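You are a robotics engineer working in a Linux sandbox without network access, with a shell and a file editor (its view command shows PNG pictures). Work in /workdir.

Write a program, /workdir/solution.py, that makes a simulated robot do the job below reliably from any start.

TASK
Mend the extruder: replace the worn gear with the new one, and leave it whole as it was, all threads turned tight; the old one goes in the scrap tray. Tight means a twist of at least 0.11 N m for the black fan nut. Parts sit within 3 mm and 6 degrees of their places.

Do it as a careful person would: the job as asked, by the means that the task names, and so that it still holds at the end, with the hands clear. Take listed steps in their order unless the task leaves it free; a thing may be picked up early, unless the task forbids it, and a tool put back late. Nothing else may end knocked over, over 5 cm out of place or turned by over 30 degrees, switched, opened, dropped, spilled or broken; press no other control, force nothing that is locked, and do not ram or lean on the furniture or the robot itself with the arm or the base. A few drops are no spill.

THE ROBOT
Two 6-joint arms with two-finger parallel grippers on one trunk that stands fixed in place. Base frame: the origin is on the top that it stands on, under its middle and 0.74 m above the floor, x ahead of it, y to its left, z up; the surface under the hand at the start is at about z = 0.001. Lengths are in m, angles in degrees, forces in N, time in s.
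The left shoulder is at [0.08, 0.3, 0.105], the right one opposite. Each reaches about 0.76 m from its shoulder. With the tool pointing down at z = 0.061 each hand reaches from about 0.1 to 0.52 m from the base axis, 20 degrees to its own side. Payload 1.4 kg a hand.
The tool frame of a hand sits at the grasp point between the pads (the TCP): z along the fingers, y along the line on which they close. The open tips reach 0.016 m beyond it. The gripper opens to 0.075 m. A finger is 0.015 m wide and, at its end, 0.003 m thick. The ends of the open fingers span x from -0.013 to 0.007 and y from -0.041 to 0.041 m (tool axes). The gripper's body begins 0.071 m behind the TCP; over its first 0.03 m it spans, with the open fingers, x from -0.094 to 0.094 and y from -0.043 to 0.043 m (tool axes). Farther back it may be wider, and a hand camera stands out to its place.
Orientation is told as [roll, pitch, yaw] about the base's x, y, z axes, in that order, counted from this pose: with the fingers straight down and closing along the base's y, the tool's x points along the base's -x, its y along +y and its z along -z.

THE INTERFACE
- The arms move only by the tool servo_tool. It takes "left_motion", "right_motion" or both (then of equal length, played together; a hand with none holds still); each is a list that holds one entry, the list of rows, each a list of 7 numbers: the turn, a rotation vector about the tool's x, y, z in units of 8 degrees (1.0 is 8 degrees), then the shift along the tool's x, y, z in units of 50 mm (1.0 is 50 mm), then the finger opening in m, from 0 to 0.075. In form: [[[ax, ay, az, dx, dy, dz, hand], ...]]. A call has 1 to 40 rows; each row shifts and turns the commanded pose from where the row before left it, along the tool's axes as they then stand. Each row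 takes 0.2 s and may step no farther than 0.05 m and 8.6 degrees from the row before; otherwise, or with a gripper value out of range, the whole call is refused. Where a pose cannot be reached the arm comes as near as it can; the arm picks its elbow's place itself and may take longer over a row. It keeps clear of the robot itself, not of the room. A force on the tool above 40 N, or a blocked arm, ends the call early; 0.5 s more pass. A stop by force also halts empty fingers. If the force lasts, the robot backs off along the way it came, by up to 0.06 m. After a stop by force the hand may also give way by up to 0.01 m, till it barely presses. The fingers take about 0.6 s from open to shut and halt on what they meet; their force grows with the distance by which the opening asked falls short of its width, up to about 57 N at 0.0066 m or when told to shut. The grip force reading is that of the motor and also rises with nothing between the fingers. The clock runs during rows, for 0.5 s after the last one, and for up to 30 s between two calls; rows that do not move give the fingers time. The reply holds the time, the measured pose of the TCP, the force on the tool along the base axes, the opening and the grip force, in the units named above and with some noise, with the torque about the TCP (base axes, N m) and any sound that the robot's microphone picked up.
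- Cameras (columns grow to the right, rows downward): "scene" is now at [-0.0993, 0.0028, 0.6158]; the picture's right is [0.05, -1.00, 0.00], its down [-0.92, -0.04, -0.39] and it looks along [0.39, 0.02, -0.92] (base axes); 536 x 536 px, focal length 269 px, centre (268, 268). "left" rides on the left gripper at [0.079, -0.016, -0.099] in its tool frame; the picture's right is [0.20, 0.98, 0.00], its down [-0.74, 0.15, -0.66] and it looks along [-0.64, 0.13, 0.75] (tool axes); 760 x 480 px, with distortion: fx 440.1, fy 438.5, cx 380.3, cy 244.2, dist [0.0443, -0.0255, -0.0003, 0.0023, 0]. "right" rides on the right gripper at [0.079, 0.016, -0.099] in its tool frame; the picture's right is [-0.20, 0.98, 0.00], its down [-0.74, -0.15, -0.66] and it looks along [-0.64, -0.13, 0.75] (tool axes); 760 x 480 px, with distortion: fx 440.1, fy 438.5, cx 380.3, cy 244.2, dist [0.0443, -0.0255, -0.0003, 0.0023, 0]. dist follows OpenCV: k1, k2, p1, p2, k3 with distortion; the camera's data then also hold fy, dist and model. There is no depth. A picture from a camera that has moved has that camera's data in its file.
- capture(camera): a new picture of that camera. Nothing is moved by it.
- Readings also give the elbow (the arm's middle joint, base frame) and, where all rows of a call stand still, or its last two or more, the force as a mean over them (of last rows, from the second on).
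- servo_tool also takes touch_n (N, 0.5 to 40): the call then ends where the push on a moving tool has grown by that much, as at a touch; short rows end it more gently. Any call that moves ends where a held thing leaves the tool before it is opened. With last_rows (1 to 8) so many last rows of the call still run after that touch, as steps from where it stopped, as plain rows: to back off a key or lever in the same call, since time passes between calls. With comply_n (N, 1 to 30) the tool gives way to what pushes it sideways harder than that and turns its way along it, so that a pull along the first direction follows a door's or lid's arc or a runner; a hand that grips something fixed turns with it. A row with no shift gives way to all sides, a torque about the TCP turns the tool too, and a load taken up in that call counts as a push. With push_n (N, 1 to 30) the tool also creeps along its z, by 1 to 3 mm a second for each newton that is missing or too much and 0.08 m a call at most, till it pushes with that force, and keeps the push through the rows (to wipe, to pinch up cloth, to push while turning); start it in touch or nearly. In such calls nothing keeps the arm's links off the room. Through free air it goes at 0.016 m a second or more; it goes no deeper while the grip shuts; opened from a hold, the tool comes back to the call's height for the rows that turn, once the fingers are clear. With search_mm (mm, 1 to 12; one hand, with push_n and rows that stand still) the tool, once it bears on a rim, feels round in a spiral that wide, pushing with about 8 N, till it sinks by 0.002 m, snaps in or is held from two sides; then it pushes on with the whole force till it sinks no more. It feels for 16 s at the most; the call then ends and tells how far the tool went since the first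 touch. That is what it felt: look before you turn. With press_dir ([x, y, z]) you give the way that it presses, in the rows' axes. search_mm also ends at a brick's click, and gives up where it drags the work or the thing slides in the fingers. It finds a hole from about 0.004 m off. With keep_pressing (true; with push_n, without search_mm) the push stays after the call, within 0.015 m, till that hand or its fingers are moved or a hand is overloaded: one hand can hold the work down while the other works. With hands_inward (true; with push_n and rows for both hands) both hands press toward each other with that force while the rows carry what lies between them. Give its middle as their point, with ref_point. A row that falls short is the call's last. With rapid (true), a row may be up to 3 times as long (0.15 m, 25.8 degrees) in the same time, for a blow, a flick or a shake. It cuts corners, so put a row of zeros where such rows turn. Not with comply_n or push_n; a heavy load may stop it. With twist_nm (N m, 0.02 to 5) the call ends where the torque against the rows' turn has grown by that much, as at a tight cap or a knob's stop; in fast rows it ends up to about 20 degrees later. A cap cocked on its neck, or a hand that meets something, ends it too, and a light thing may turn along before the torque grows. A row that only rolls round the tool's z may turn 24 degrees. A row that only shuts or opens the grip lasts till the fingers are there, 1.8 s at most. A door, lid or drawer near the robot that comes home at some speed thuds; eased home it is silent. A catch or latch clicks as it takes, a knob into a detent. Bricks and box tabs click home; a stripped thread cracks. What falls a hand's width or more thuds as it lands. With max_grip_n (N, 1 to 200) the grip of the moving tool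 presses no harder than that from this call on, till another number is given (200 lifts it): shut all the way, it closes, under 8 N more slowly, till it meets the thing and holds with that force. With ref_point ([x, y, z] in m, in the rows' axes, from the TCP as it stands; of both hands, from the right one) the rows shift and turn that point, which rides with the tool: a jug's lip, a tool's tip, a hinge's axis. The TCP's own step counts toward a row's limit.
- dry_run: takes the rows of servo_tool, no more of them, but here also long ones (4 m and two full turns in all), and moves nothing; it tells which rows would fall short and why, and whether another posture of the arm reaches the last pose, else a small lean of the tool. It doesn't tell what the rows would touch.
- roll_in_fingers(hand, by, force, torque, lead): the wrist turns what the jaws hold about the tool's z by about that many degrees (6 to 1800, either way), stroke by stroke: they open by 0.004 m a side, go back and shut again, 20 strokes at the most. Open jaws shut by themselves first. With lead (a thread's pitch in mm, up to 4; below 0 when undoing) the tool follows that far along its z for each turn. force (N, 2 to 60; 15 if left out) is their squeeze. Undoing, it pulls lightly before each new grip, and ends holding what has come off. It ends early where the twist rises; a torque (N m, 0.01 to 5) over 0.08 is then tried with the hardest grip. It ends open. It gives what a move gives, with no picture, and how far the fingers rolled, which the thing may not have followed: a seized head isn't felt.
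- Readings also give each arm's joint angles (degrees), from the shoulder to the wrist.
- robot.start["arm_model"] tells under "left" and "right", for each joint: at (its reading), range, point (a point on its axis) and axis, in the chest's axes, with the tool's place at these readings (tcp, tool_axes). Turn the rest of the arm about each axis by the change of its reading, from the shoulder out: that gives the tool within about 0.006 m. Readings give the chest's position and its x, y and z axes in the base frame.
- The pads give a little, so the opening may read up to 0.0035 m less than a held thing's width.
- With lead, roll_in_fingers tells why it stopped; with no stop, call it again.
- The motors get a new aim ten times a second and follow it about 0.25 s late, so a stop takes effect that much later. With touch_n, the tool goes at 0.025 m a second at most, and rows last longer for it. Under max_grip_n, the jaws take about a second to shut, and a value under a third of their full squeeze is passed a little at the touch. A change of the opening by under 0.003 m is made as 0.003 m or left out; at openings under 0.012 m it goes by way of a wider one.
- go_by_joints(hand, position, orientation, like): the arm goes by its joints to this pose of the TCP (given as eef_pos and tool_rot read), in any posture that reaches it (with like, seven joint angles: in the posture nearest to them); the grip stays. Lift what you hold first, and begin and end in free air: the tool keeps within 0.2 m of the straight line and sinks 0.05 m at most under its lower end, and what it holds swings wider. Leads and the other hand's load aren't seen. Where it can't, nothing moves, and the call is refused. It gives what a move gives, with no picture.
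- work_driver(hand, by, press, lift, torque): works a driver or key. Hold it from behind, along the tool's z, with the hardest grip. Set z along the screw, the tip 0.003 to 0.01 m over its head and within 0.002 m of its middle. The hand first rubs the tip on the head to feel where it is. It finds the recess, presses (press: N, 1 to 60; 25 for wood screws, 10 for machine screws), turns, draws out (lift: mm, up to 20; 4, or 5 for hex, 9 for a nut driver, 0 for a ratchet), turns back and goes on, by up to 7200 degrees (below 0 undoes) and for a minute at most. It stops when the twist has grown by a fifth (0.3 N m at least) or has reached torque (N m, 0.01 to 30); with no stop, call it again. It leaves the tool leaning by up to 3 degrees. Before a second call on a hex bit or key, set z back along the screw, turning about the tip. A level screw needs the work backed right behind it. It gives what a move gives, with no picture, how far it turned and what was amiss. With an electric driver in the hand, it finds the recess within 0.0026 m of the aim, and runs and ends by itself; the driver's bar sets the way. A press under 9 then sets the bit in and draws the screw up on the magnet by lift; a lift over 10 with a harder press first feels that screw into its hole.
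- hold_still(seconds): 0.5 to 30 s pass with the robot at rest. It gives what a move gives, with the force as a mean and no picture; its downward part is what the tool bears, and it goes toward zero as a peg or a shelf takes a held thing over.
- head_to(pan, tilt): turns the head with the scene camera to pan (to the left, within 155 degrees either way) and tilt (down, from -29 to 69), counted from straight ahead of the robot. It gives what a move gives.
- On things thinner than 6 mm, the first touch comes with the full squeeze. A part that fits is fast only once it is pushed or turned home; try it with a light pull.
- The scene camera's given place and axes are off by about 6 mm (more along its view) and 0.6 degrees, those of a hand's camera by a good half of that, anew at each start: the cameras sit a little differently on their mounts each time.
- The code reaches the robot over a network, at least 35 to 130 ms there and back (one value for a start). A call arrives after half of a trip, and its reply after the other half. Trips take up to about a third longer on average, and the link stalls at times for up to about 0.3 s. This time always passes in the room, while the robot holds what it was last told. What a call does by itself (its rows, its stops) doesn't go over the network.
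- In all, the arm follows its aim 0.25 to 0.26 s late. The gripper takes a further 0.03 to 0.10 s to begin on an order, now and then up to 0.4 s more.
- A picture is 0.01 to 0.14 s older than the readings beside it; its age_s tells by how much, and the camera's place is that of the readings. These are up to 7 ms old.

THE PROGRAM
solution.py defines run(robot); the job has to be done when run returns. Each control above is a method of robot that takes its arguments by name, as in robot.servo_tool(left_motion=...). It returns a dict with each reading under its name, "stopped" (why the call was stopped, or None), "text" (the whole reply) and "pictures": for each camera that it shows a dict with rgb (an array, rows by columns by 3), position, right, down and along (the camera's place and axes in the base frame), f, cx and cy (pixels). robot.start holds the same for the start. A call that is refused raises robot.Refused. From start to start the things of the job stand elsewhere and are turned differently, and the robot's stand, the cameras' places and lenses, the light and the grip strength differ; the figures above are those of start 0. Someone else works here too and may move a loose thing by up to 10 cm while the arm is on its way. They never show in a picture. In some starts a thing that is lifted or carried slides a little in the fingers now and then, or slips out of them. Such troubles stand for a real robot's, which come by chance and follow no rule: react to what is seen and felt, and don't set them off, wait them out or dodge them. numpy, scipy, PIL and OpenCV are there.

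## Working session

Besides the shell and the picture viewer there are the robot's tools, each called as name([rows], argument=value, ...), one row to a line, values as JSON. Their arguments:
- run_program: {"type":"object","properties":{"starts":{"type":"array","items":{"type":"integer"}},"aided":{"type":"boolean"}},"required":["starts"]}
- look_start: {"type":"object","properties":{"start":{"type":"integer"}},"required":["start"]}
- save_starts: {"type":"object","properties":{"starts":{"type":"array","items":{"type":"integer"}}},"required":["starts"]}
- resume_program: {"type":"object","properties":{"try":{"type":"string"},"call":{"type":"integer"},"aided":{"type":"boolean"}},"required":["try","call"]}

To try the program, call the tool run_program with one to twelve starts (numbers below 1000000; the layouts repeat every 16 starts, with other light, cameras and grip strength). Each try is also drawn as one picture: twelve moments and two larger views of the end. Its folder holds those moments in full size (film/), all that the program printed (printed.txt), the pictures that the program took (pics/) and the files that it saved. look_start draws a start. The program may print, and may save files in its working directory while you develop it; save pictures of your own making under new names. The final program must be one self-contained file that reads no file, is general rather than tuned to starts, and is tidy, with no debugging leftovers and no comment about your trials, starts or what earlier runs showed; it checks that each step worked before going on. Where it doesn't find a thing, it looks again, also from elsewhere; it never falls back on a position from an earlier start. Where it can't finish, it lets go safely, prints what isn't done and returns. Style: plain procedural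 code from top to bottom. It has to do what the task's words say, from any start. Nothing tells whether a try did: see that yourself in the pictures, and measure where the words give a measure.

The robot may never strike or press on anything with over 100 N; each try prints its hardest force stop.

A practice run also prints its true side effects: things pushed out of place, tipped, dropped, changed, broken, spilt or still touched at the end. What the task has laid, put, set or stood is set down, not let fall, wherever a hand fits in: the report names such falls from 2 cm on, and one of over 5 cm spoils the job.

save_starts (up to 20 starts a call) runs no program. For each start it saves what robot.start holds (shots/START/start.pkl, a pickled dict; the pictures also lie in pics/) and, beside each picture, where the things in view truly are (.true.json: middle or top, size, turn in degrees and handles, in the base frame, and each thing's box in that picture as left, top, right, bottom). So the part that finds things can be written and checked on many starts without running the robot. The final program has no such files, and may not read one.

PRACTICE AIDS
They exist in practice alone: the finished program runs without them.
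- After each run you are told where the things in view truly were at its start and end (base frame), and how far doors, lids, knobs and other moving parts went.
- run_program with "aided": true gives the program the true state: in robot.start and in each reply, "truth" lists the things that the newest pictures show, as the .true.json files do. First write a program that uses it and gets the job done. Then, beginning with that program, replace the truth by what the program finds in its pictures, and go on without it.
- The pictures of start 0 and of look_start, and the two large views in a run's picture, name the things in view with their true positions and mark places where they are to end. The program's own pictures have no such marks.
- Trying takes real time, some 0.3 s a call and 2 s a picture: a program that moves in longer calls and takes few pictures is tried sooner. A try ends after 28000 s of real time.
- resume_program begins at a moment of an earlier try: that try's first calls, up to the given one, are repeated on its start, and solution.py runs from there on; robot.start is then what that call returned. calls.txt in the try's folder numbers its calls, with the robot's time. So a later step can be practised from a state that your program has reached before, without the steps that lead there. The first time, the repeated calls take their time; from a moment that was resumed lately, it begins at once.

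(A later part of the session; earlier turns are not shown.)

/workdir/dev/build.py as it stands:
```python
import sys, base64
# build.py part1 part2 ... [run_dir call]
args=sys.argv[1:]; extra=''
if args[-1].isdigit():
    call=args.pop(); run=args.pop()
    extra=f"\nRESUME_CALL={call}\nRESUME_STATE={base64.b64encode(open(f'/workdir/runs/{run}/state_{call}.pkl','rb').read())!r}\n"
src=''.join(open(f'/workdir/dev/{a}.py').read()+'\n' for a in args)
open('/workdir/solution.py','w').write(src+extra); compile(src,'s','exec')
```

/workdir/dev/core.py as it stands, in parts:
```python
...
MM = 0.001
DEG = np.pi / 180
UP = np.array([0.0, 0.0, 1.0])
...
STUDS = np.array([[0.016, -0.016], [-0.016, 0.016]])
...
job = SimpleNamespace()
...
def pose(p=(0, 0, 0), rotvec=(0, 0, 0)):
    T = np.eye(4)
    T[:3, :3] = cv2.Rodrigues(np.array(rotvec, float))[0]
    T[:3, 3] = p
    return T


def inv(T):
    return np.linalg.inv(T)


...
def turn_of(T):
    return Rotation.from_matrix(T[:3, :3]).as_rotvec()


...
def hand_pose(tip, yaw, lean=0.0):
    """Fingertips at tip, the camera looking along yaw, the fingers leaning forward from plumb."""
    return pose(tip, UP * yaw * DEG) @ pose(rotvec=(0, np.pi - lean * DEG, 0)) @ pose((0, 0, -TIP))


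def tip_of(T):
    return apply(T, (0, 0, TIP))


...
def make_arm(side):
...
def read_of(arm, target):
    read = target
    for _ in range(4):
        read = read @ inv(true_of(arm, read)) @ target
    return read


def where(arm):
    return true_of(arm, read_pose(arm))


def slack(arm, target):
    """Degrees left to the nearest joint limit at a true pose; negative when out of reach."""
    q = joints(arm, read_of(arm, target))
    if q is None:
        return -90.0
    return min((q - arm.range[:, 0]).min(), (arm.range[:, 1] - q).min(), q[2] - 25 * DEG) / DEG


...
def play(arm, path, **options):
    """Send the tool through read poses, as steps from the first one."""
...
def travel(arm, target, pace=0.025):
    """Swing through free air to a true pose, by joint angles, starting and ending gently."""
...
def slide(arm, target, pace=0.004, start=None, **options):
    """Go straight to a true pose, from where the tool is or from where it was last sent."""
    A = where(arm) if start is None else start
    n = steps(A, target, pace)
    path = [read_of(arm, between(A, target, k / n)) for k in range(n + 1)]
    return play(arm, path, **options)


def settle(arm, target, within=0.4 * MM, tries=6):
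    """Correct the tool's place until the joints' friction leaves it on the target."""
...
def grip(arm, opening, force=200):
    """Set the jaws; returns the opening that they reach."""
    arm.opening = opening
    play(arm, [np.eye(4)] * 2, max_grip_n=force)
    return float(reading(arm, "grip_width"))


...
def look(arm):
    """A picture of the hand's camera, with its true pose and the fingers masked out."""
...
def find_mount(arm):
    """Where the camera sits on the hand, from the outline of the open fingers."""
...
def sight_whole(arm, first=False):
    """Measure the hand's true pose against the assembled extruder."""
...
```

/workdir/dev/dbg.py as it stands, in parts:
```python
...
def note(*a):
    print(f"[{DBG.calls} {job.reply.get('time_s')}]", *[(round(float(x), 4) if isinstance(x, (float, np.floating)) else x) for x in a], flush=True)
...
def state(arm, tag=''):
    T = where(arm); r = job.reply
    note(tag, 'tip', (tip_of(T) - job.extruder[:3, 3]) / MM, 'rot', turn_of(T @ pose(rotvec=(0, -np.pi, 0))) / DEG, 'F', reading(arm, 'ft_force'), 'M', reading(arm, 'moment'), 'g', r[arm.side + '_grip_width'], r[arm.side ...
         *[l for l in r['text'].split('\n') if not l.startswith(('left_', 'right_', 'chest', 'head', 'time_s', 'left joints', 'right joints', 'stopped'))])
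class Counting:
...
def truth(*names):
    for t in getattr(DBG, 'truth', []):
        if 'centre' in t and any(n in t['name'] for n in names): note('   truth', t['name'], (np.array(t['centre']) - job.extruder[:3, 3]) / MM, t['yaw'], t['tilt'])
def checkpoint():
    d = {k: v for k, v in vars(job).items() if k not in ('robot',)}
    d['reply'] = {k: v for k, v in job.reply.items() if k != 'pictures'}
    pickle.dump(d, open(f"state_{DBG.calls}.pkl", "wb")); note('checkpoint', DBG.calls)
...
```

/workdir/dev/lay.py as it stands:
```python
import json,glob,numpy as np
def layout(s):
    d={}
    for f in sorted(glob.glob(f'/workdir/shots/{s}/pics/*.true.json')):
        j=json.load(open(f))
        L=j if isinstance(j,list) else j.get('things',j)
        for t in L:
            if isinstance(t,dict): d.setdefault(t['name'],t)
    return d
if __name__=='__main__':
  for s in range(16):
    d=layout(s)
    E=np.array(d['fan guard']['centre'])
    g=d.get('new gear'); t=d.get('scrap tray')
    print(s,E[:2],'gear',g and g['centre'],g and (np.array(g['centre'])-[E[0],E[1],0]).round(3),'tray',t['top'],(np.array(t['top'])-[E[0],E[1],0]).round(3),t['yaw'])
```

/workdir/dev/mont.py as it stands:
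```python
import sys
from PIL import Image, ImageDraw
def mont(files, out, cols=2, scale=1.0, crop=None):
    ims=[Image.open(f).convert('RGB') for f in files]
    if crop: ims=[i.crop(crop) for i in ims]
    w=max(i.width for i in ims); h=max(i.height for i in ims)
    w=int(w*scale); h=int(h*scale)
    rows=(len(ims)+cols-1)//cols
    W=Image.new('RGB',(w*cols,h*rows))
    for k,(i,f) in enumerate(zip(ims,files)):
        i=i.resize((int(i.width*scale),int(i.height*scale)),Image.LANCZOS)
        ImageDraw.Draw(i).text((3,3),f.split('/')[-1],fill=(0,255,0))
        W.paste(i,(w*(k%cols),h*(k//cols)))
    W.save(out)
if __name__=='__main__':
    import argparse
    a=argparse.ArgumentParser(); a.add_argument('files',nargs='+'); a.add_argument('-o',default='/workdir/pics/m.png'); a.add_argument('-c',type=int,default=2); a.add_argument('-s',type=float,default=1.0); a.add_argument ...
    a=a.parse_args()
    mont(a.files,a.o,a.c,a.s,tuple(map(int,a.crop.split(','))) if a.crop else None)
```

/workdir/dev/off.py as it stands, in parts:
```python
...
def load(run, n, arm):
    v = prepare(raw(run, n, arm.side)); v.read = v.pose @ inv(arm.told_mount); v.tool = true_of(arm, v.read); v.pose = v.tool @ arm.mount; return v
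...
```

View /workdir/runs/007_start7/film.png

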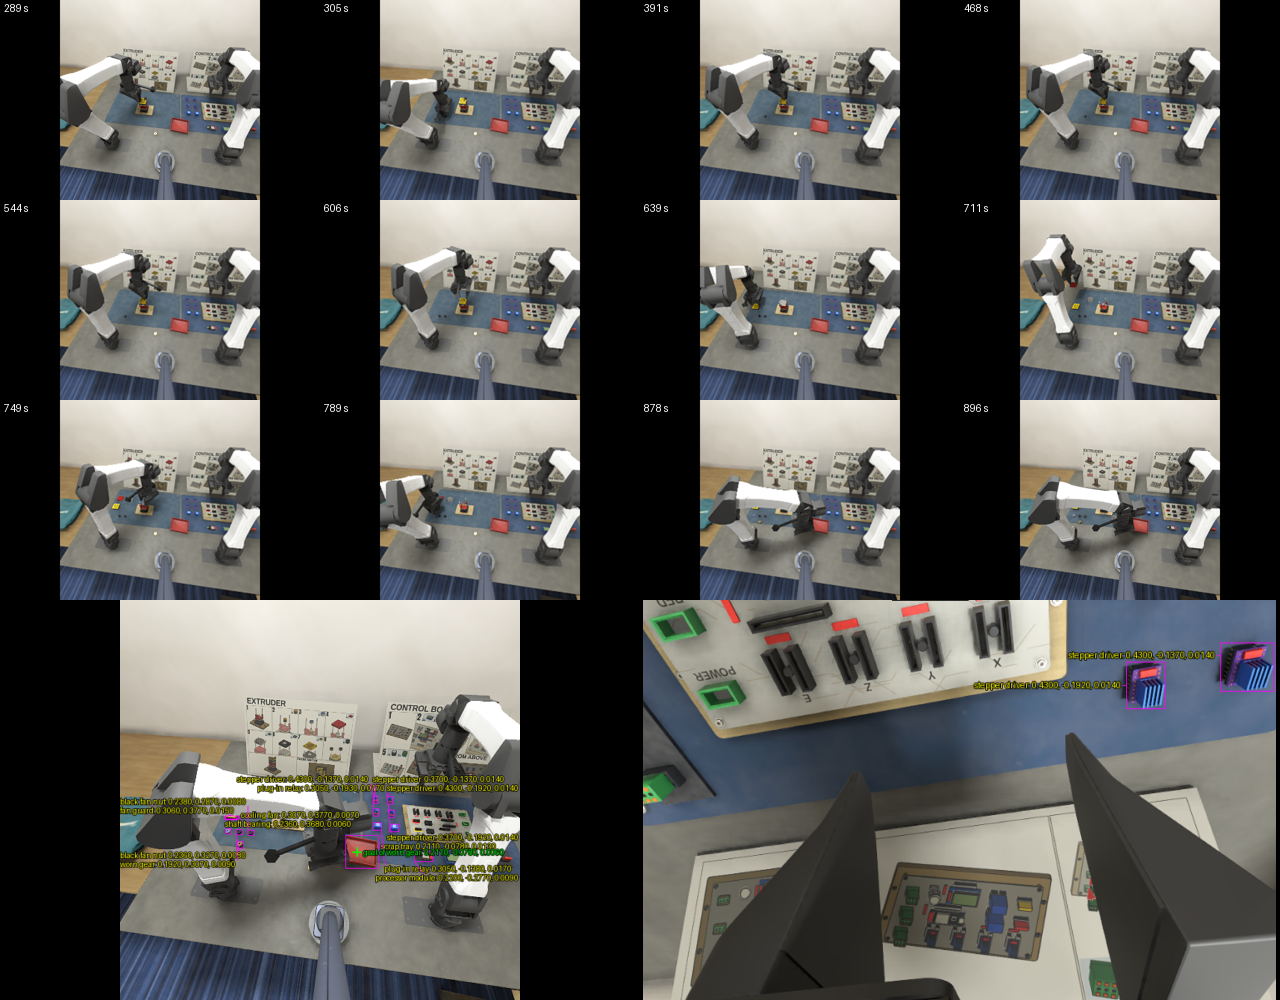

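```bash
cd /workdir; ls runs/007_start7/film; python - <<'E'
import cv2,glob,numpy as np
f=sorted(glob.glob('/workdir/runs/007_start7/film/*'))
ims=[cv2.imread(x) for x in f if x.endswith(('png','jpg'))]
print([i.shape for i in ims])
out=[cv2.resize(ims[k][190:430,0:340],None,fx=2.4,fy=2.4,interpolation=cv2.INTER_CUBIC) for k in (2,8,9,10)]
cv2.imwrite('/workdir/pics/m2.png',np.vstack([np.hstack(out[:2]),np.hstack(out[2:])]))
E
P=runs/007_start7/pics; python dev/mont.py $P/234_left.png $P/243_left.png $P/249_left.png $P/269_left.png $P/271_left.png $P/275_left.png $P/284_left.png $P/294_left.png $P/296_left.png $P/304_left.png $P/306_left.png $P/310_left.png -c 4 -s 2.4 --crop 295,70,475,250
```

```text
00_289s.png
01_305s.png
02_391s.png
03_468s.png
04_544s.png
05_606s.png
06_639s.png
07_711s.png
08_749s.png
09_789s.png
10_878s.png
11_896s.png
[(400, 640, 3), (400, 640, 3), (400, 640, 3), (400, 640, 3), (400, 640, 3), (400, 640, 3), (400, 640, 3), (400, 640, 3), (400, 640, 3), (400, 640, 3), (400, 640, 3), (400, 640, 3)]
```

View /workdir/pics/m.png

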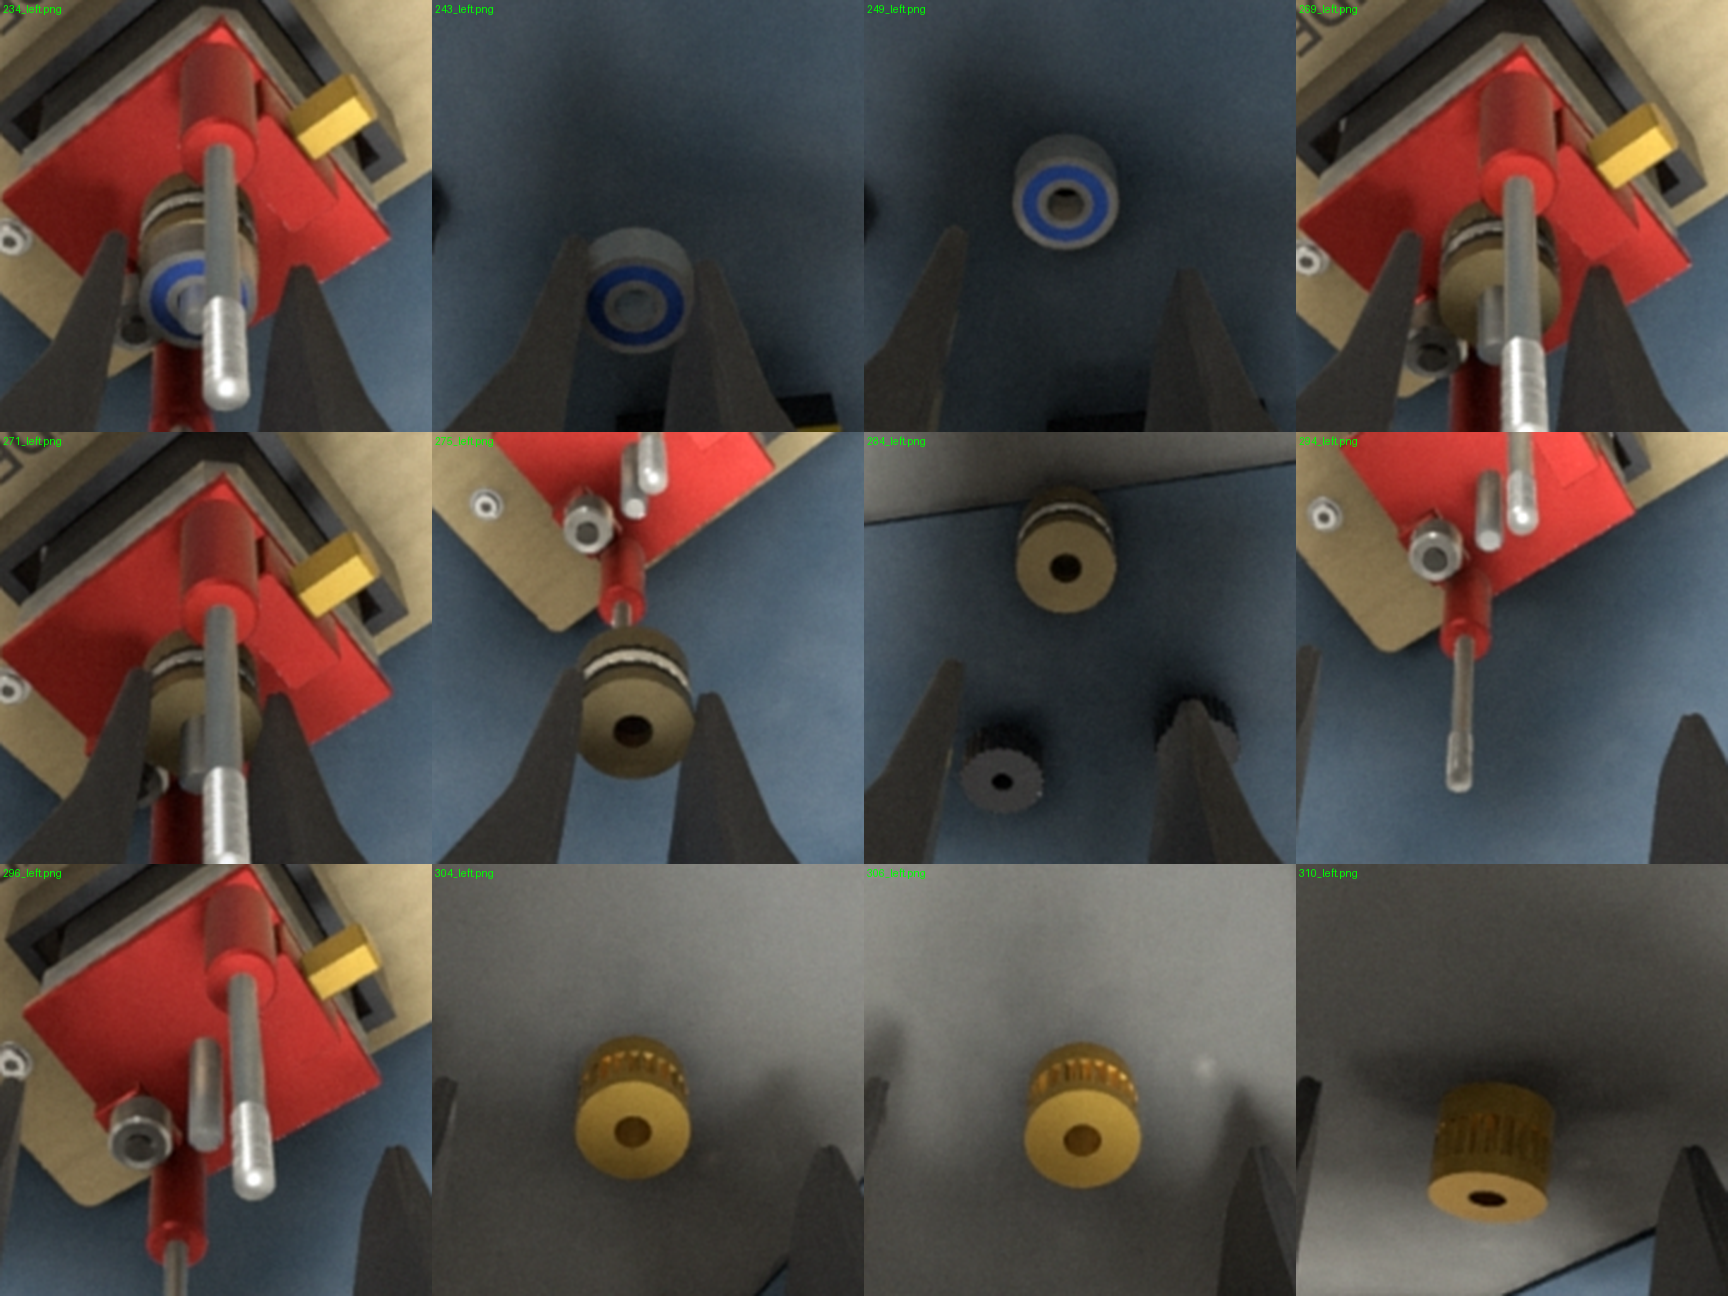

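View /workdir/pics/m2.png

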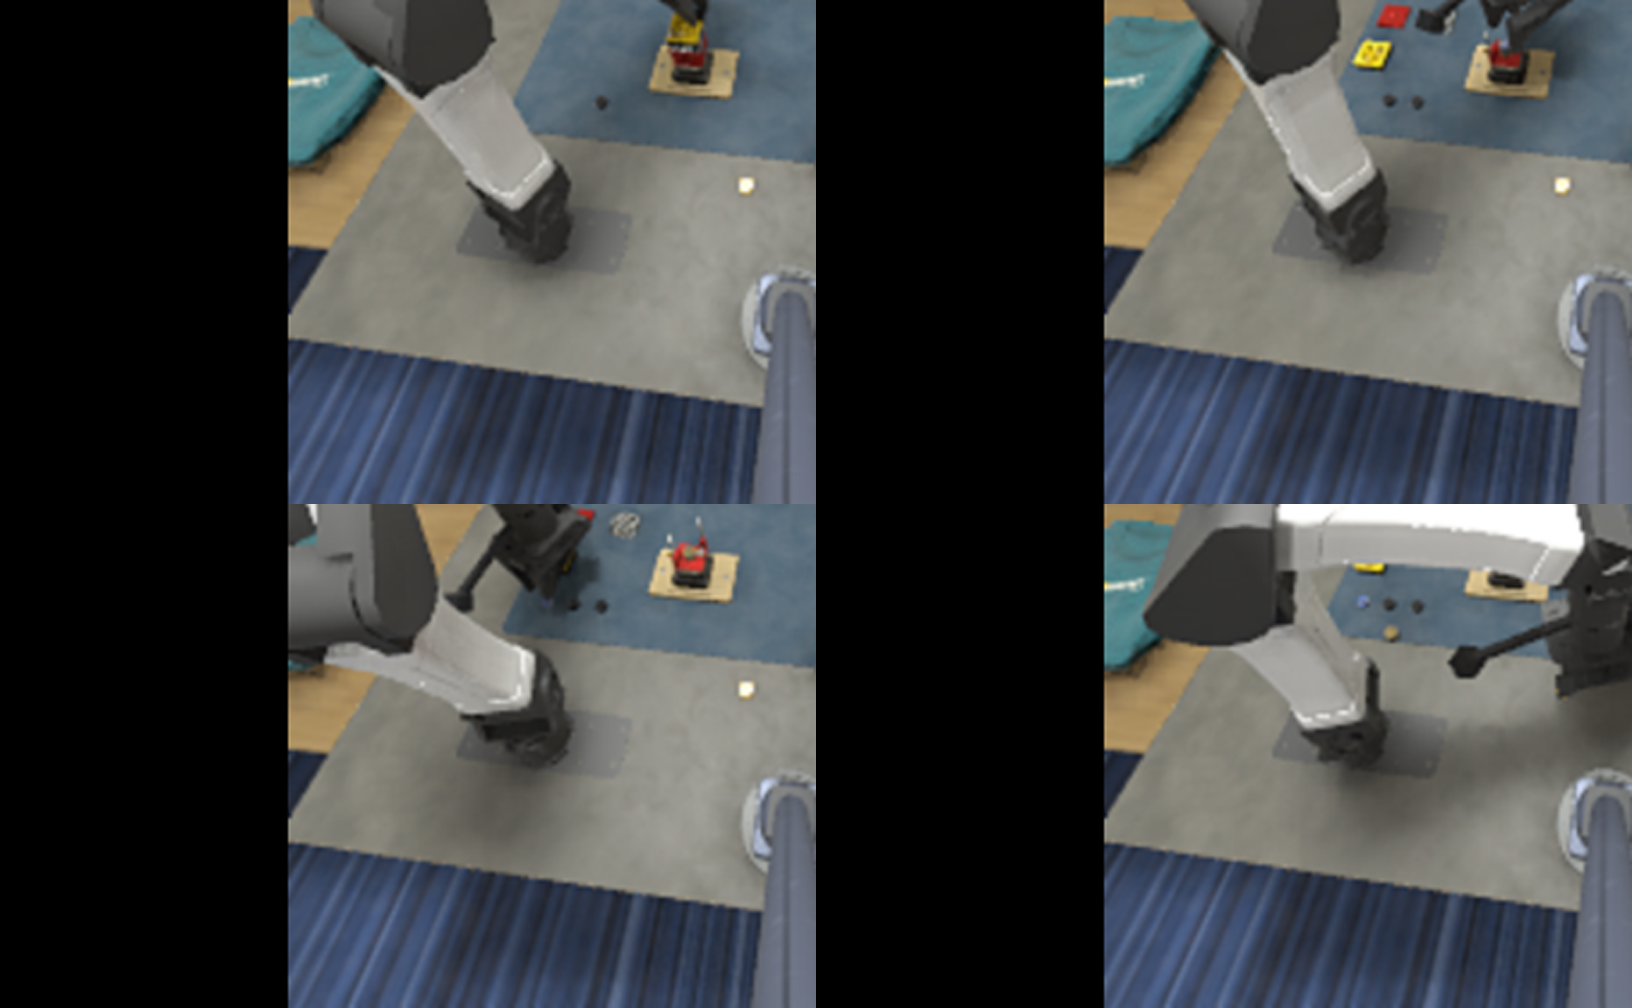

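```bash
cd /workdir/dev
cat > t4.py <<'E'
from off import *
from lay import layout
job.reply=pickle.load(open('/workdir/shots/0/start.pkl','rb'))
A={s:make_arm(s) for s in ('left','right')}
print(A['left'].points, A['left'].range/DEG)
def need(arm,tip,yaw,zs,m=2):
    for lean in range(0,50,2):
        if all(slack(arm,hand_pose((*tip,z),yaw,lean))>m for z in zs): return lean
def yaws(arm,tip,z,lean=0,m=1):
    ok=[y for y in range(-180,181,6) if slack(arm,hand_pose((*tip,z),y,lean))>m]
    out=[];
    for y in ok:
        if out and y-out[-1][1]==6: out[-1][1]=y
        else: out.append([y,y])
    return out
for E in [(.255,.018),(.255,.068),(.305,.068),(.305,.018),(.305,-.032),(.305,.118)]:
    E=np.array(E)
    for s,arm in A.items():
        if s=='right' and E[1]>.07: continue
        print(E,s,'plate',[need(arm,E,y,(.08,.135)) for y in (0,-90,90)],'gear',[need(arm,E,y,(.065,.142)) for y in (-55,125)],
          'near',yaws(arm,E+STUDS[1],.12),'far',yaws(arm,E+STUDS[0],.12),'far.133',yaws(arm,E+STUDS[0],.133))
for st in range(16):
    d=layout(st); out=[]
    for s,arm in A.items():
        for p in (d.get('new gear',{}).get('centre'),d['scrap tray']['top']):
            if p is None: out.append(None); continue
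            h=np.degrees(np.arctan2(p[1]-arm.points[0][1],p[0]-arm.points[0][0]))
            out.append(need(arm,p[:2],h,(.005,.04)))
    print(st,d['fan guard']['centre'][:2],'L gear/tray, R gear/tray',out)
E
python t4.py
```

```text
[[0.06 0.3  0.06]
 [0.08 0.3  0.1 ]
 [0.19 0.3  0.34]
 [0.44 0.3  0.36]
 [0.48 0.3  0.29]
 [0.44 0.3  0.25]] [[-148.  173.]
 [ -88.  118.]
 [   2.  175.]
 [ -88.   88.]
 [   2.  178.]
 [-118.  118.]]
[0.26 0.02] left plate [0, 2, None] gear [4, None] near [[-180, 66], [180, 180]] far [[-174, -78], [-30, 66]] far.133 [[-174, -126], [18, 66]]
[0.26 0.02] right plate [6, None, 6] gear [None, 8] near [[-180, -180], [-60, 6], [120, 180]] far [[-66, 24], [90, 174]] far.133 [[-66, -18], [132, 174]]
[0.26 0.07] left plate [0, 0, None] gear [0, None] near [[-174, 72]] far [[-168, 72]] far.133 [[-168, 72]]
[0.26 0.07] right plate [14, None, 10] gear [None, 18] near [[-180, -174], [-54, -54], [180, 180]] far [[-180, -180], [-60, -42], [162, 180]] far.133 []
[0.3  0.07] left plate [2, 0, None] gear [4, None] near [[-162, 78]] far [[-162, 78]] far.133 [[-162, -108], [18, 78]]
[0.3  0.07] right plate [18, None, 14] gear [None, 30] near [] far [] far.133 []
[0.3  0.02] left plate [6, 6, None] gear [6, None] near [[-168, 72]] far [[-168, -132], [30, 72]] far.133 [[-168, -162], [66, 72]]
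[0.3  0.02] right plate [10, None, 8] gear [None, 20] near [[-66, -36], [150, 174]] far [[-72, -36], [132, 168]] far.133 [[-72, -66], [168, 168]]
[ 0.3  -0.03] left plate [12, 10, None] gear [10, None] near [[-174, -126], [18, 66]] far [] far.133 []
[ 0.3  -0.03] right plate [4, None, 4] gear [None, 10] near [[-72, 30], [72, 174]] far [[-78, 162]] far.133 [[-78, -24], [114, 162]]
[0.3  0.12] left plate [0, 0, None] gear [0, None] near [[-156, 84]] far [[-156, 84]] far.133 [[-156, 84]]
0 [0.255, 0.018] L gear/tray, R gear/tray [8, 0, 0, 8]
1 [0.305, 0.068] L gear/tray, R gear/tray [0, 0, 0, 0]
2 [0.305, 0.068] L gear/tray, R gear/tray [None, 4, None, 0]
3 [0.305, 0.018] L gear/tray, R gear/tray [0, 18, 0, 0]
4 [0.305, -0.032] L gear/tray, R gear/tray [None, 34, None, 0]
5 [0.255, 0.018] L gear/tray, R gear/tray [0, 8, 0, 0]
6 [0.305, 0.118] L gear/tray, R gear/tray [0, 0, 2, 0]
7 [0.305, 0.168] L gear/tray, R gear/tray [0, 0, 0, 0]
8 [0.255, 0.068] L gear/tray, R gear/tray [0, 2, 0, 0]
9 [0.305, -0.032] L gear/tray, R gear/tray [4, 30, 0, 0]
10 [0.305, 0.068] L gear/tray, R gear/tray [0, 0, 0, 0]
11 [0.305, 0.068] L gear/tray, R gear/tray [0, 16, 0, 0]
12 [0.305, 0.018] L gear/tray, R gear/tray [2, 0, 0, 0]
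13 [0.305, 0.068] L gear/tray, R gear/tray [0, 0, 0, 4]
14 [0.305, 0.068] L gear/tray, R gear/tray [0, 2, 26, 0]
15 [0.305, 0.118] L gear/tray, R gear/tray [0, 0, 0, 0]
```

```bash
cd /workdir; cat > dev/e7.py <<'E'
def nut_pose(c, z, yaw, lean):
    return hand_pose(c + UP * z, yaw, lean) @ pose((0, 0, 0.004))

def stroke(arm, c, z0, z1, y0, y1, lean, step=8, **o):
    n = int(np.ceil(abs(y1 - y0) / step))
    return play(arm, [read_of(arm, nut_pose(c, z0 + (z1 - z0) * s, y0 + (y1 - y0) * s, lean)) for s in np.linspace(0, 1, n + 1)], **o)

def run(robot):
    job.robot = Counting(robot); job.reply = robot.start
    g = [t for t in robot.start['truth'] if t['name'] == 'fan guard'][0]['centre']
    job.extruder = pose((g[0], g[1] - 0.0005, 0))
    arm = job.arm = make_arm('left')
    E = job.extruder[:3, 3]
    travel(arm, hand_pose((0.37, 0.27, 0.16), -10, 15))
    travel(arm, hand_pose(E + (0, 0, 0.16), -30, 25))
    note('mount', find_mount(arm), (arm.mount - arm.told_mount)[:3, 3] / MM, turn_of(arm.mount @ inv(arm.told_mount)) / DEG)
    for k, (d, yaw, lean) in enumerate([((-0.01, 0, 0.15), -45, 15), ((0, 0, 0.145), 15, 12), ((0, 0, 0.145), -110, 12), ((-0.03, 0.02, 0.14), -40, 5), ((0.01, -0.01, 0.14), -50, 16)]):
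        travel(arm, hand_pose(E + d, yaw, lean))
        sight_whole(arm, k == 0)
    note(arm.errors[:9] / DEG, arm.errors[9:15] / MM, arm.errors[15] / DEG)
    c = E + np.r_[STUDS[0], 0]; lean = 12; lo, hi = -110, 10
    note('slack', [round(slack(arm, nut_pose(c, .125, y, lean)), 1) for y in range(-150, 60, 20)])
    grip(arm, 0.026)
    T = nut_pose(c, 0.138, lo, lean); travel(arm, T); sight_whole(arm); settle(arm, T)
    z = 0.121
    T = nut_pose(c, z, lo, lean); slide(arm, T); settle(arm, T); state(arm)
    for k in range(24):
        grip(arm, 0.0, 20); z0 = tip_of(where(arm))[2]
        stroke(arm, c, z, z + 0.003, lo, hi, lean); state(arm, f'undo {k}')
        if tip_of(where(arm))[2] - z0 > 0.002: break
        grip(arm, 0.026); z += 0.0007 / 3
        stroke(arm, c, z + 0.003 - 0.0007 / 3, z, hi, lo, lean); settle(arm, nut_pose(c, z, lo, lean), 0.8 * MM)
        if k % 6 == 0: look(arm); truth('nut')
    look(arm); truth('nut')
    slide(arm, nut_pose(c, 0.14, hi, lean), 0.002, touch_n=4); state(arm, 'off'); sight_whole(arm); truth('nut')
    checkpoint()
    T = nut_pose(c, 0.135, hi, lean); slide(arm, T); settle(arm, T); state(arm)
    slide(arm, nut_pose(c, z - 0.003, hi, lean), 0.001, touch_n=3); state(arm, 'on'); look(arm); truth('nut')
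    grip(arm, 0.026); settle(arm, nut_pose(c, z, hi, lean)); look(arm); truth('nut')
    for k in range(26):
        grip(arm, 0.0, 20)
        stop = stroke(arm, c, z, z - 0.0015, hi, lo, lean, twist_nm=0.08); state(arm, f'do {k}')
        if stop: break
        grip(arm, 0.026); z = max(z - 0.0007 / 3, 0.121)
        stroke(arm, c, z - 0.0015, z, lo, hi, lean); settle(arm, nut_pose(c, z, hi, lean), 0.8 * MM)
        if k % 6 == 0: look(arm); truth('nut')
    look(arm); truth('nut'); checkpoint()
    for tw in (0.05, 0.1, 0.15, 0.2, 0.25, 0.3, 0.4, 0.5, 0.7):
        grip(arm, 0.026); travel(arm, nut_pose(c, z + 0.002, -35, lean)); settle(arm, nut_pose(c, z, -35, lean))
        grip(arm, 0.0, 200); job.reply = job.robot.hold_still(seconds=1); state(arm, 'rest')
        stroke(arm, c, z, z, -35, -95, lean, 2, twist_nm=tw); state(arm, f'tight {tw}')
        job.reply = job.robot.hold_still(seconds=1); state(arm, 'held'); look(arm); truth('nut')
E
python dev/build.py core dbg e7
```

```text
(no output)
```

run_program(starts=[3], aided=true)

```text
start 3: the program ran to its end; ended at 691 s after 368 calls; force stops 0; side effects: ex nut0 is still touched; picture: runs/008_start3/film.png
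truly, at the start (base frame, m): new gear middle [0.174, -0.02, 0.007], turned -177.0 degrees; cooling fan middle [0.305, 0.018, 0.102], turned -90.0 degrees; fan guard middle [0.305, 0.018, 0.11], turned -90.0 degrees; black fan nut middle [0.289, 0.034, 0.119], turned -90.0 degrees; scrap tray top [0.282, -0.174, 0.006], turned 96.0 degrees; stepper driver middle [0.37, -0.287, 0.014], turned -90.0 degrees; stepper driver middle [0.43, -0.287, 0.014], turned -90.0 degrees; stepper driver middle [0.37, -0.342, 0.014], turned -90.0 degrees; stepper driver middle [0.43, -0.342, 0.014], turned -90.0 degrees; plug-in relay middle [0.305, -0.288, 0.017], turned -90.0 degrees; plug-in relay middle [0.305, -0.343, 0.017], turned -90.0 degrees; scrap tray middle [0.282, -0.174, 0.013], turned 96.0 degrees; leaflet middle [0.619, -0.502, 0.133], turned -90.0 degrees; display module middle [0.22, -0.517, 0.01], turned -90.0 degrees; leaflet middle [0.593, 0.038, 0.133], turned -91.0 degrees; folded teal t-shirt middle [0.215, 0.559, 0.031], turned -89.0 degrees
truly, at the end (base frame, m): new gear middle [0.174, -0.02, 0.007], turned -177.0 degrees; extruder cover middle [0.305, 0.018, 0.082], turned -90.0 degrees; heat sink middle [0.305, 0.018, 0.091], turned -90.0 degrees; cooling fan middle [0.305, 0.018, 0.102], turned -90.0 degrees; fan guard middle [0.305, 0.018, 0.11], turned -90.0 degrees; black fan nut middle [0.321, 0.001, 0.119], turned 180.0 degrees; black fan nut middle [0.289, 0.033, 0.119], turned -90.0 degrees; scrap tray top [0.282, -0.174, 0.006], turned 96.0 degrees; stepper driver middle [0.37, -0.287, 0.014], turned -90.0 degrees; stepper driver middle [0.43, -0.287, 0.014], turned -90.0 degrees; stepper driver middle [0.37, -0.342, 0.014], turned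 -90.0 degrees; stepper driver middle [0.43, -0.342, 0.014], turned -90.0 degrees; plug-in relay middle [0.305, -0.288, 0.017], turned -90.0 degrees; plug-in relay middle [0.305, -0.343, 0.017], turned -90.0 degrees; scrap tray middle [0.282, -0.174, 0.013], turned 96.0 degrees; leaflet middle [0.593, 0.038, 0.133], turned -91.0 degrees
5 -17.88 117.18] rot [ -6.6  -11.29 -57.49] F [ 2.  -1.1  0.9] M [-0.04  0.29  0.03] g 0.0148 56.4 q [48.7 25.  70.7 70.3 85.5 -9.4] stopped in row 13 (left hand): the torque grew by the amount asked; th
[333 631.5] held tip [ 15.65 -17.88 117.18] rot [ -6.6  -11.29 -57.49] F [ 1.6 -0.1  0.7] M [0.01 0.03 0.08] g 0.0148 56.3 q [48.7 25.  70.7 70.3 85.5 -9.4] 
[334 631.5]    truth black fan nut [ 16.  -16.5 119. ] -124.0 0
[334 631.5]    truth black fan nut [-16.   15.5 119. ] -90.0 0
[340 639.5] rest tip [ 16.07 -15.83 116.42] rot [ -3.66 -11.48 -34.71] F [ 1.9 -1.6  1.5] M [-0.01  0.02  0.02] g 0.0157 55.8 q [48.3 25.4 70.2 71.2 90.5 12.5] 
[341 646.3] tight 0.4 tip [ 15.45 -18.61 116.69] rot [ -8.37 -10.56 -74.59] F [ 2.  -0.9  1.7] M [ 0.03  0.21 -0.07] g 0.0148 55.9 q [ 49.   25.4  70.2  71.5  82.1 -26. ] stopped in row 23 (left hand): the torque grew by the amount asked; th
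[342 647.9] held tip [ 15.41 -18.62 116.59] rot [ -8.47 -10.48 -74.7 ] F [ 1.9 -1.2  1.8] M [0.03 0.11 0.01] g 0.0148 55.9 q [ 49.   25.4  70.2  71.5  82.  -26. ] 
[343 647.9]    truth black fan nut [ 16.  -16.5 119. ] -142.0 0
[343 647.9]    truth black fan nut [-16.   15.5 119. ] -90.0 0
[352 660.4] rest tip [ 16.45 -16.36 116.9 ] rot [ -3.75 -11.45 -34.72] F [ 1.5 -0.8  1.5] M [-0.19 -0.08  0.09] g 0.0149 57.0 q [48.2 25.5 70.1 71.2 90.3 12.5] 
[353 666.1] tight 0.5 tip [ 15.18 -17.3  116.73] rot [ -7.   -10.73 -61.68] F [-1.3  1.9 -0.4] M [-0.04  0.01  0.07] g 0.0151 56.3 q [ 48.7  25.4  70.2  70.9  84.5 -13.5] stopped in row 17 (left hand): the torque grew by the amount asked; th
[354 667.7] held tip [ 15.29 -17.2  116.73] rot [ -6.99 -10.73 -61.58] F [ 0.2  0.  -0.1] M [0.04 0.02 0.07] g 0.0149 55.8 q [ 48.7  25.3  70.3  70.9  84.6 -13.4] 
[355 667.7]    truth black fan nut [ 16.  -16.5 119. ] -168.0 0
[355 667.7]    truth black fan nut [-16.   15.5 119. ] -90.0 0
[365 681.0] rest tip [ 15.73 -15.21 116.58] rot [ -3.98 -11.47 -34.74] F [-1.   0.   0.6] M [-0.06  0.   -0.01] g 0.0157 55.8 q [48.2 24.9 70.9 70.8 90.2 12.4] 
[366 689.7] tight 0.7 tip [ 14.62 -15.73 116.93] rot [-10.1   -9.39 -92.31] F [0.7 0.9 0.5] M [-0.16  0.17  0.35] g 0.0157 55.8 q [ 49.2  25.5  69.9  73.9  79.2 -43.5] 
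[367 691.3] held tip [ 14.73 -15.69 116.95] rot [-10.01  -9.35 -92.81] F [ 0.4  0.4 -0.6] M [-0.1   0.03  0.27] g 0.0157 56.4 q [ 49.2  25.5  70.   74.   79.1 -43.9] 
[368 691.3]    truth black fan nut [ 16.  -16.5 119. ] 180.0 0
[368 691.3]    truth black fan nut [-16.   15.5 119. ] -90.0 0
```

```bash
cd /workdir; sed -e 's/ q \[[^]]*\]//; s/rot \[[^]]*\]//; s/stopped in row \([0-9]*\).*/STOP \1/' runs/008_start3/printed.txt | grep -v '\[-16.   15.5' | cut -c1-150
```

```text
[4 6.9] mount 0.9412 [ 2.75  0.17 -2.21] [ 0.03 -0.29  0.2 ]
[6 8.8] sight 0.8902 [ 1.46  5.31 -2.57] [ 2.76 -0.69  0.9 ]
[8 12.8] sight 0.9135 [ 0.88 -1.31 -0.08] [-0.31 -0.12  0.19]
[10 19.4] sight 0.9451 [ 0.9   1.5  -0.09] [ 0.75 -0.22  0.23]
[12 23.7] sight 0.8424 [-0.14 -0.17 -0.19] [-0.23  0.29 -0.24]
[14 25.5] sight 0.9262 [-0.13 -0.44 -0.28] [ 0.2   0.05 -0.18]
[14 25.5] [ 0.48  0.79 -0.24  1.2   2.69  1.28 -0.16 -0.01  0.02] [ 2.13 -1.11  0.91  1.47 -0.47 -0.45] -0.3489
[14 25.5] slack [np.float64(0.8), np.float64(5.4), np.float64(9.7), np.float64(13.3), np.float64(15.6), np.float64(16.4), np.float64(15.7), np.float64
[17 30.8] sight 0.878 [-0.35 -0.46  0.77] [ 0.12 -0.48  0.16]
[28 44.9]  tip [ 15.67 -16.95 116.57]  F [-0.7 -0.9 -0.3] M [ 0.02 -0.05  0.03] g 0.0265 0.1 
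[30 50.2] undo 0 tip [ 16.73 -16.23 117.42]  F [-1.   2.  -8.3] M [-0.07  0.   -0.04] g 0.0151 16.2 
[33 54.9]    truth black fan nut [ 16.  -15.5 119. ] 30.0 0
[33 54.9]    truth black fan nut [-16.   16.5 119. ] -90.0 0
[35 60.3] undo 1 tip [ 16.34 -16.47 119.  ]  F [ 1.3 -3.  -2.9] M [ 0.06 -0.01 -0.05] g 0.016 16.3 
[40 71.5] undo 2 tip [ 16.92 -16.41 118.73]  F [ 3.  -3.7 -0.9] M [-0.02  0.11 -0.05] g 0.0151 16.3 
[44 81.5] undo 3 tip [ 16.   -16.17 118.72]  F [ 1.1 -1.4 -4.8] M [-0.02  0.02 -0.07] g 0.016 15.4 
[48 91.1] undo 4 tip [ 17.42 -16.4  117.76]  F [ -2.7   1.9 -10.3] M [-0.09  0.03 -0.04] g 0.0153 17.2 
[55 104.7] undo 5 tip [ 16.9  -16.26 119.35]  F [-1.1 -0.1  0.3] M [ 0.    0.02 -0.03] g 0.0157 16.1 
[61 117.1] undo 6 tip [ 16.47 -16.47 119.08]  F [ 3.1 -2.7 -2. ] M [ 0.02  0.04 -0.02] g 0.016 16.6 
[67 125.4]    truth black fan nut [ 16.  -15.5 120. ] 5.0 0
[67 125.4]    truth black fan nut [-16.   16.5 119. ] -90.0 0
[69 131.0] undo 7 tip [ 16.54 -16.3  119.02]  F [-0.3  1.6 -1. ] M [ 0.01 -0.04  0.  ] g 0.0151 16.7 
[74 142.9] undo 8 tip [ 16.08 -16.51 120.76]  F [-0.5  1.5 -5.7] M [-0.06 -0.04 -0.01] g 0.0158 16.5 
[83 159.0] undo 9 tip [ 16.44 -16.51 121.22]  F [-0.9  1.1 -5.5] M [-0.09 -0.01 -0.02] g 0.0151 16.2 
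[87 169.5] undo 10 tip [ 16.25 -16.47 120.82]  F [-2.6  1.6 -5.2] M [-0.03  0.02 -0.01] g 0.0158 16.6 
[92 180.9] undo 11 tip [ 16.28 -16.34 121.09]  F [ 2.3 -4.6  0.6] M [0.13 0.   0.04] g 0.0151 16.4 
[97 192.4] undo 12 tip [ 16.38 -16.56 120.33]  F [-2.2  0.6 -4.9] M [-0.01  0.01 -0.01] g 0.0158 16.7 
[104 202.0]    truth black fan nut [ 16.  -15.5 122. ] -25.0 0
[104 202.0]    truth black fan nut [-16.   16.5 119. ] -90.0 0
[106 207.9] undo 13 tip [ 16.84 -16.24 122.  ]  F [ 1.2 -2.5 -4.1] M [0.04 0.07 0.01] g 0.0151 15.1 
[113 222.1] undo 14 tip [ 16.24 -16.92 121.72]  F [ 0.7 -2.   0.1] M [-0.05  0.05 -0.03] g 0.0158 16.7 
[123 239.1] undo 15 tip [ 16.13 -17.06 121.94]  F [-3.2  2.9 -7.4] M [-0.09  0.   -0.03] g 0.0151 16.2 
[128 250.1] undo 16 tip [ 15.51 -16.87 121.44]  F [ 1.9 -0.9 -0.8] M [-0.04  0.   -0.08] g 0.0158 16.1 
[133 261.3] undo 17 tip [ 17.05 -16.33 121.8 ]  F [-2.3  2.  -6.1] M [-0.08  0.02  0.01] g 0.0151 16.3 
[138 272.9] undo 18 tip [ 15.72 -17.25 124.41]  F [ 0.   0.4 -1. ] M [-0.01  0.06 -0.01] g 0.0158 16.7 
[139 272.9]    truth black fan nut [ 15.  -16.5 126. ] -71.0 1
[139 272.9]    truth black fan nut [-16.   16.5 119. ] -90.0 0
[140 274.9] off tip [ 15.84 -15.92 136.91]  F [ 0.2 -0.6 -0.2] M [-0.02  0.   -0.01] g 0.0158 16.3 
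[141 274.9] sight 0.8977 [ 0.72  0.63 -0.3 ] [-0.48  0.64  0.1 ]
[141 274.9]    truth black fan nut [ 15.  -15.5 138. ] -71.0 1
[141 274.9]    truth black fan nut [-16.   16.5 119. ] -90.0 0
[141 274.9] checkpoint 141
[148 283.5]  tip [ 16.4  -15.52 130.21]  F [ 1.1 -1.3  0.8] M [ 0.   -0.01  0.02] g 0.0158 17.0 
[149 285.4] on tip [ 17.61 -15.93 126.87]  F [ 1.5 -0.5 -0.8] M [-0.05 -0.03  0.02] g 0.0158 17.0 STOP 6
[150 285.4]    truth black fan nut [ 17.  -15.5 128. ] -71.0 1
[150 285.4]    truth black fan nut [-16.   16.5 119. ] -90.0 0
[156 291.4]    truth black fan nut [ 16.  -15.5 123. ] -71.0 0
[156 291.4]    truth black fan nut [-16.   16.5 119. ] -90.0 0
[158 297.6] do 0 tip [ 15.07 -18.07 121.51]  F [-2.1  2.3  0.2] M [-0.02  0.02  0.03] g 0.0151 16.5 
[165 307.3]    truth black fan nut [ 16.  -16.5 123. ] -177.0 0
[165 307.3]    truth black fan nut [-16.   16.5 119. ] -90.0 0
[167 313.1] do 1 tip [ 15.29 -17.31 120.83]  F [ 1.9 -2.8  5.7] M [0.06 0.06 0.03] g 0.0158 15.9 
[173 326.7] do 2 tip [ 15.22 -17.33 119.62]  F [-0.9  0.6  1.4] M [0.   0.05 0.05] g 0.0151 16.5 
[179 340.0] do 3 tip [ 15.57 -16.85 120.16]  F [-2.7  2.2  1.1] M [-0.07 -0.03  0.04] g 0.0158 16.6 
[183 351.4] do 4 tip [ 15.52 -16.77 119.45]  F [ 1.4 -1.9  5.1] M [ 0.05  0.06 -0.02] g 0.0158 16.3 
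[189 365.6] do 5 tip [ 15.58 -16.79 120.35]  F [-1.2  2.3  1.8] M [0.01 0.02 0.01] g 0.0151 16.4 
[194 377.0] do 6 tip [ 15.44 -17.13 119.48]  F [ 0.8 -0.9  2.9] M [0.   0.   0.04] g 0.016 16.5 
[201 386.6]    truth black fan nut [ 16.  -16.5 121. ] -161.0 0
[201 386.6]    truth black fan nut [-16.   16.5 119. ] -90.0 0
[203 394.0] do 7 tip [ 15.25 -17.79 119.38]  F [-2.8  2.3  0. ] M [-0.05 -0.07  0.05] g 0.0151 15.9 
[208 406.1] do 8 tip [ 15.71 -16.55 118.1 ]  F [-1.   0.7  0.9] M [-0.04 -0.02  0.02] g 0.0158 16.1 
[213 418.4] do 9 tip [ 15.43 -17.23 118.47]  F [-0.9  2.1  1.9] M [-0.03  0.    0.02] g 0.0158 16.4 
[217 429.6] do 10 tip [ 15.4  -16.79 118.84]  F [ 2.  -1.8  5.1] M [0.11 0.12 0.01] g 0.0151 16.7 
[222 441.4] do 11 tip [ 15.68 -16.3  118.09]  F [-1.4  1.1  2. ] M [-0.03 -0.01  0.04] g 0.016 16.1 
[226 453.1] do 12 tip [ 15.31 -16.69 117.99]  F [-2.7  2.3  1.2] M [-0.04 -0.08  0.05] g 0.0151 15.8 
[229 457.8]    truth black fan nut [ 16.  -16.5 120. ] -133.0 0
[229 457.8]    truth black fan nut [-16.   16.5 119. ] -90.0 0
[231 464.2] do 13 tip [ 15.2  -17.46 118.26]  F [ 0.2 -1.6  3.6] M [-0.02  0.07  0.03] g 0.0158 16.1 
[236 475.8] do 14 tip [ 15.24 -17.6  117.93]  F [ 1.5 -2.1  4.9] M [-0.01 -0.05  0.03] g 0.0151 16.6 
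[241 488.1] do 15 tip [ 15.42 -16.59 118.  ]  F [-0.1  0.7  0.4] M [0.01 0.   0.03] g 0.0158 16.2 
[245 499.1] do 16 tip [ 15.24 -17.17 117.62]  F [ 0.4 -0.5  3.3] M [0.   0.   0.03] g 0.0158 16.7 
[251 513.2] do 17 tip [ 15.36 -17.24 117.31]  F [-2.3  2.2  2.2] M [-0.06 -0.07  0.02] g 0.0151 15.9 
[257 529.0] do 18 tip [ 15.66 -16.95 116.12]  F [-0.7  0.8  0.8] M [ 0.05 -0.03 -0.05] g 0.0151 16.6 STOP 15
[258 529.0]    truth black fan nut [ 16.  -16.5 119. ] -86.0 0
[258 529.0] checkpoint 258
[268 544.3] rest tip [ 16.64 -17.07 116.92]  F [-1.3  0.6 -0.4] M [-0.07  0.    0.04] g 0.0157 56.1 
[269 545.5] tight 0.05 tip [ 16.38 -17.29 116.92]  F [ 0.9 -0.8  1.5] M [ 0.14 -0.14 -0.02] g 0.0157 55.5 STOP 3
[270 547.1] held tip [ 16.26 -17.31 116.81]  F [1.2 0.  1.4] M [-0.07  0.05 -0.04] g 0.0157 55.3 
[271 547.1]    truth black fan nut [ 16.  -16.5 119. ] -87.0 0
[279 556.8] rest tip [ 17.65 -16.85 117.61]  F [-0.3  0.5  0.4] M [-0.01 -0.03  0.  ] g 0.0157 55.8 
[280 559.1] tight 0.1 tip [ 17.08 -17.37 117.63]  F [-0.1  0.1  1.1] M [-0.05  0.01  0.  ] g 0.0157 55.6 STOP 5
[281 560.8] held tip [ 16.95 -17.49 117.62]  F [ 0.8 -0.1  0.1] M [0.01 0.   0.01] g 0.0157 56.1 
[282 560.8]    truth black fan nut [ 16.  -16.5 119. ] -93.0 0
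[292 572.9] rest tip [ 16.27 -16.67 116.4 ]  F [-0.3  0.3 -0.4] M [-0.05  0.07  0.06] g 0.0153 56.4 
[293 576.5] tight 0.15 tip [ 15.73 -16.85 116.73]  F [ 1.  -1.4  1.1] M [-0.11 -0.03  0.05] g 0.0151 55.9 STOP 6
[294 578.1] held tip [ 15.73 -16.85 116.73]  F [ 0.6 -0.7  1.6] M [0.05 0.05 0.09] g 0.0151 56.4 
[295 578.1]    truth black fan nut [ 16.  -16.5 119. ] -104.0 0
[305 590.5] rest tip [ 17.4  -17.   117.29]  F [ 0.7 -1.2  2.4] M [ 0.04  0.   -0.03] g 0.0148 56.3 
[306 592.8] tight 0.2 tip [ 17.61 -16.91 117.39]  F [-1.8  0.1 -0.7] M [ 0.07 -0.03 -0.01] g 0.0148 56.0 STOP 4
[307 594.4] held tip [ 17.51 -16.91 117.39]  F [-0.1 -0.3  1.4] M [ 0.03 -0.03 -0.04] g 0.0148 56.2 
[308 594.4]    truth black fan nut [ 16.  -16.5 119. ] -108.0 0
[318 606.2] rest tip [ 15.79 -17.27 116.5 ]  F [ 0.1 -0.4  0.1] M [ 0.09  0.14 -0.01] g 0.0149 55.9 
[319 610.4] tight 0.25 tip [ 15.52 -18.08 116.37]  F [ 1.7 -1.   2. ] M [ 0.06  0.14 -0.08] g 0.0148 55.8 STOP 10
[320 612.0] held tip [ 15.42 -18.08 116.27]  F [ 1.7 -0.8  1.2] M [0.02 0.12 0.  ] g 0.0148 55.9 
[321 612.0]    truth black fan nut [ 16.  -16.5 119. ] -117.0 0
[331 624.7] rest tip [ 16.57 -16.21 117.18]  F [-0.6 -0.5  0.5] M [0.03 0.02 0.  ] g 0.0155 55.8 
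[332 629.9] tight 0.3 tip [ 15.65 -17.88 117.18]  F [ 2.  -1.1  0.9] M [-0.04  0.29  0.03] g 0.0148 56.4 STOP 13
[333 631.5] held tip [ 15.65 -17.88 117.18]  F [ 1.6 -0.1  0.7] M [0.01 0.03 0.08] g 0.0148 56.3 
[334 631.5]    truth black fan nut [ 16.  -16.5 119. ] -124.0 0
[340 639.5] rest tip [ 16.07 -15.83 116.42]  F [ 1.9 -1.6  1.5] M [-0.01  0.02  0.02] g 0.0157 55.8 
[341 646.3] tight 0.4 tip [ 15.45 -18.61 116.69]  F [ 2.  -0.9  1.7] M [ 0.03  0.21 -0.07] g 0.0148 55.9 STOP 23
[342 647.9] held tip [ 15.41 -18.62 116.59]  F [ 1.9 -1.2  1.8] M [0.03 0.11 0.01] g 0.0148 55.9 
[343 647.9]    truth black fan nut [ 16.  -16.5 119. ] -142.0 0
[352 660.4] rest tip [ 16.45 -16.36 116.9 ]  F [ 1.5 -0.8  1.5] M [-0.19 -0.08  0.09] g 0.0149 57.0 
[353 666.1] tight 0.5 tip [ 15.18 -17.3  116.73]  F [-1.3  1.9 -0.4] M [-0.04  0.01  0.07] g 0.0151 56.3 STOP 17
[354 667.7] held tip [ 15.29 -17.2  116.73]  F [ 0.2  0.  -0.1] M [0.04 0.02 0.07] g 0.0149 55.8 
[355 667.7]    truth black fan nut [ 16.  -16.5 119. ] -168.0 0
[365 681.0] rest tip [ 15.73 -15.21 116.58]  F [-1.   0.   0.6] M [-0.06  0.   -0.01] g 0.0157 55.8 
[366 689.7] tight 0.7 tip [ 14.62 -15.73 116.93]  F [0.7 0.9 0.5] M [-0.16  0.17  0.35] g 0.0157 55.8 
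[367 691.3] held tip [ 14.73 -15.69 116.95]  F [ 0.4  0.4 -0.6] M [-0.1   0.03  0.27] g 0.0157 56.4 
[368 691.3]    truth black fan nut [ 16.  -16.5 119. ] 180.0 0
```

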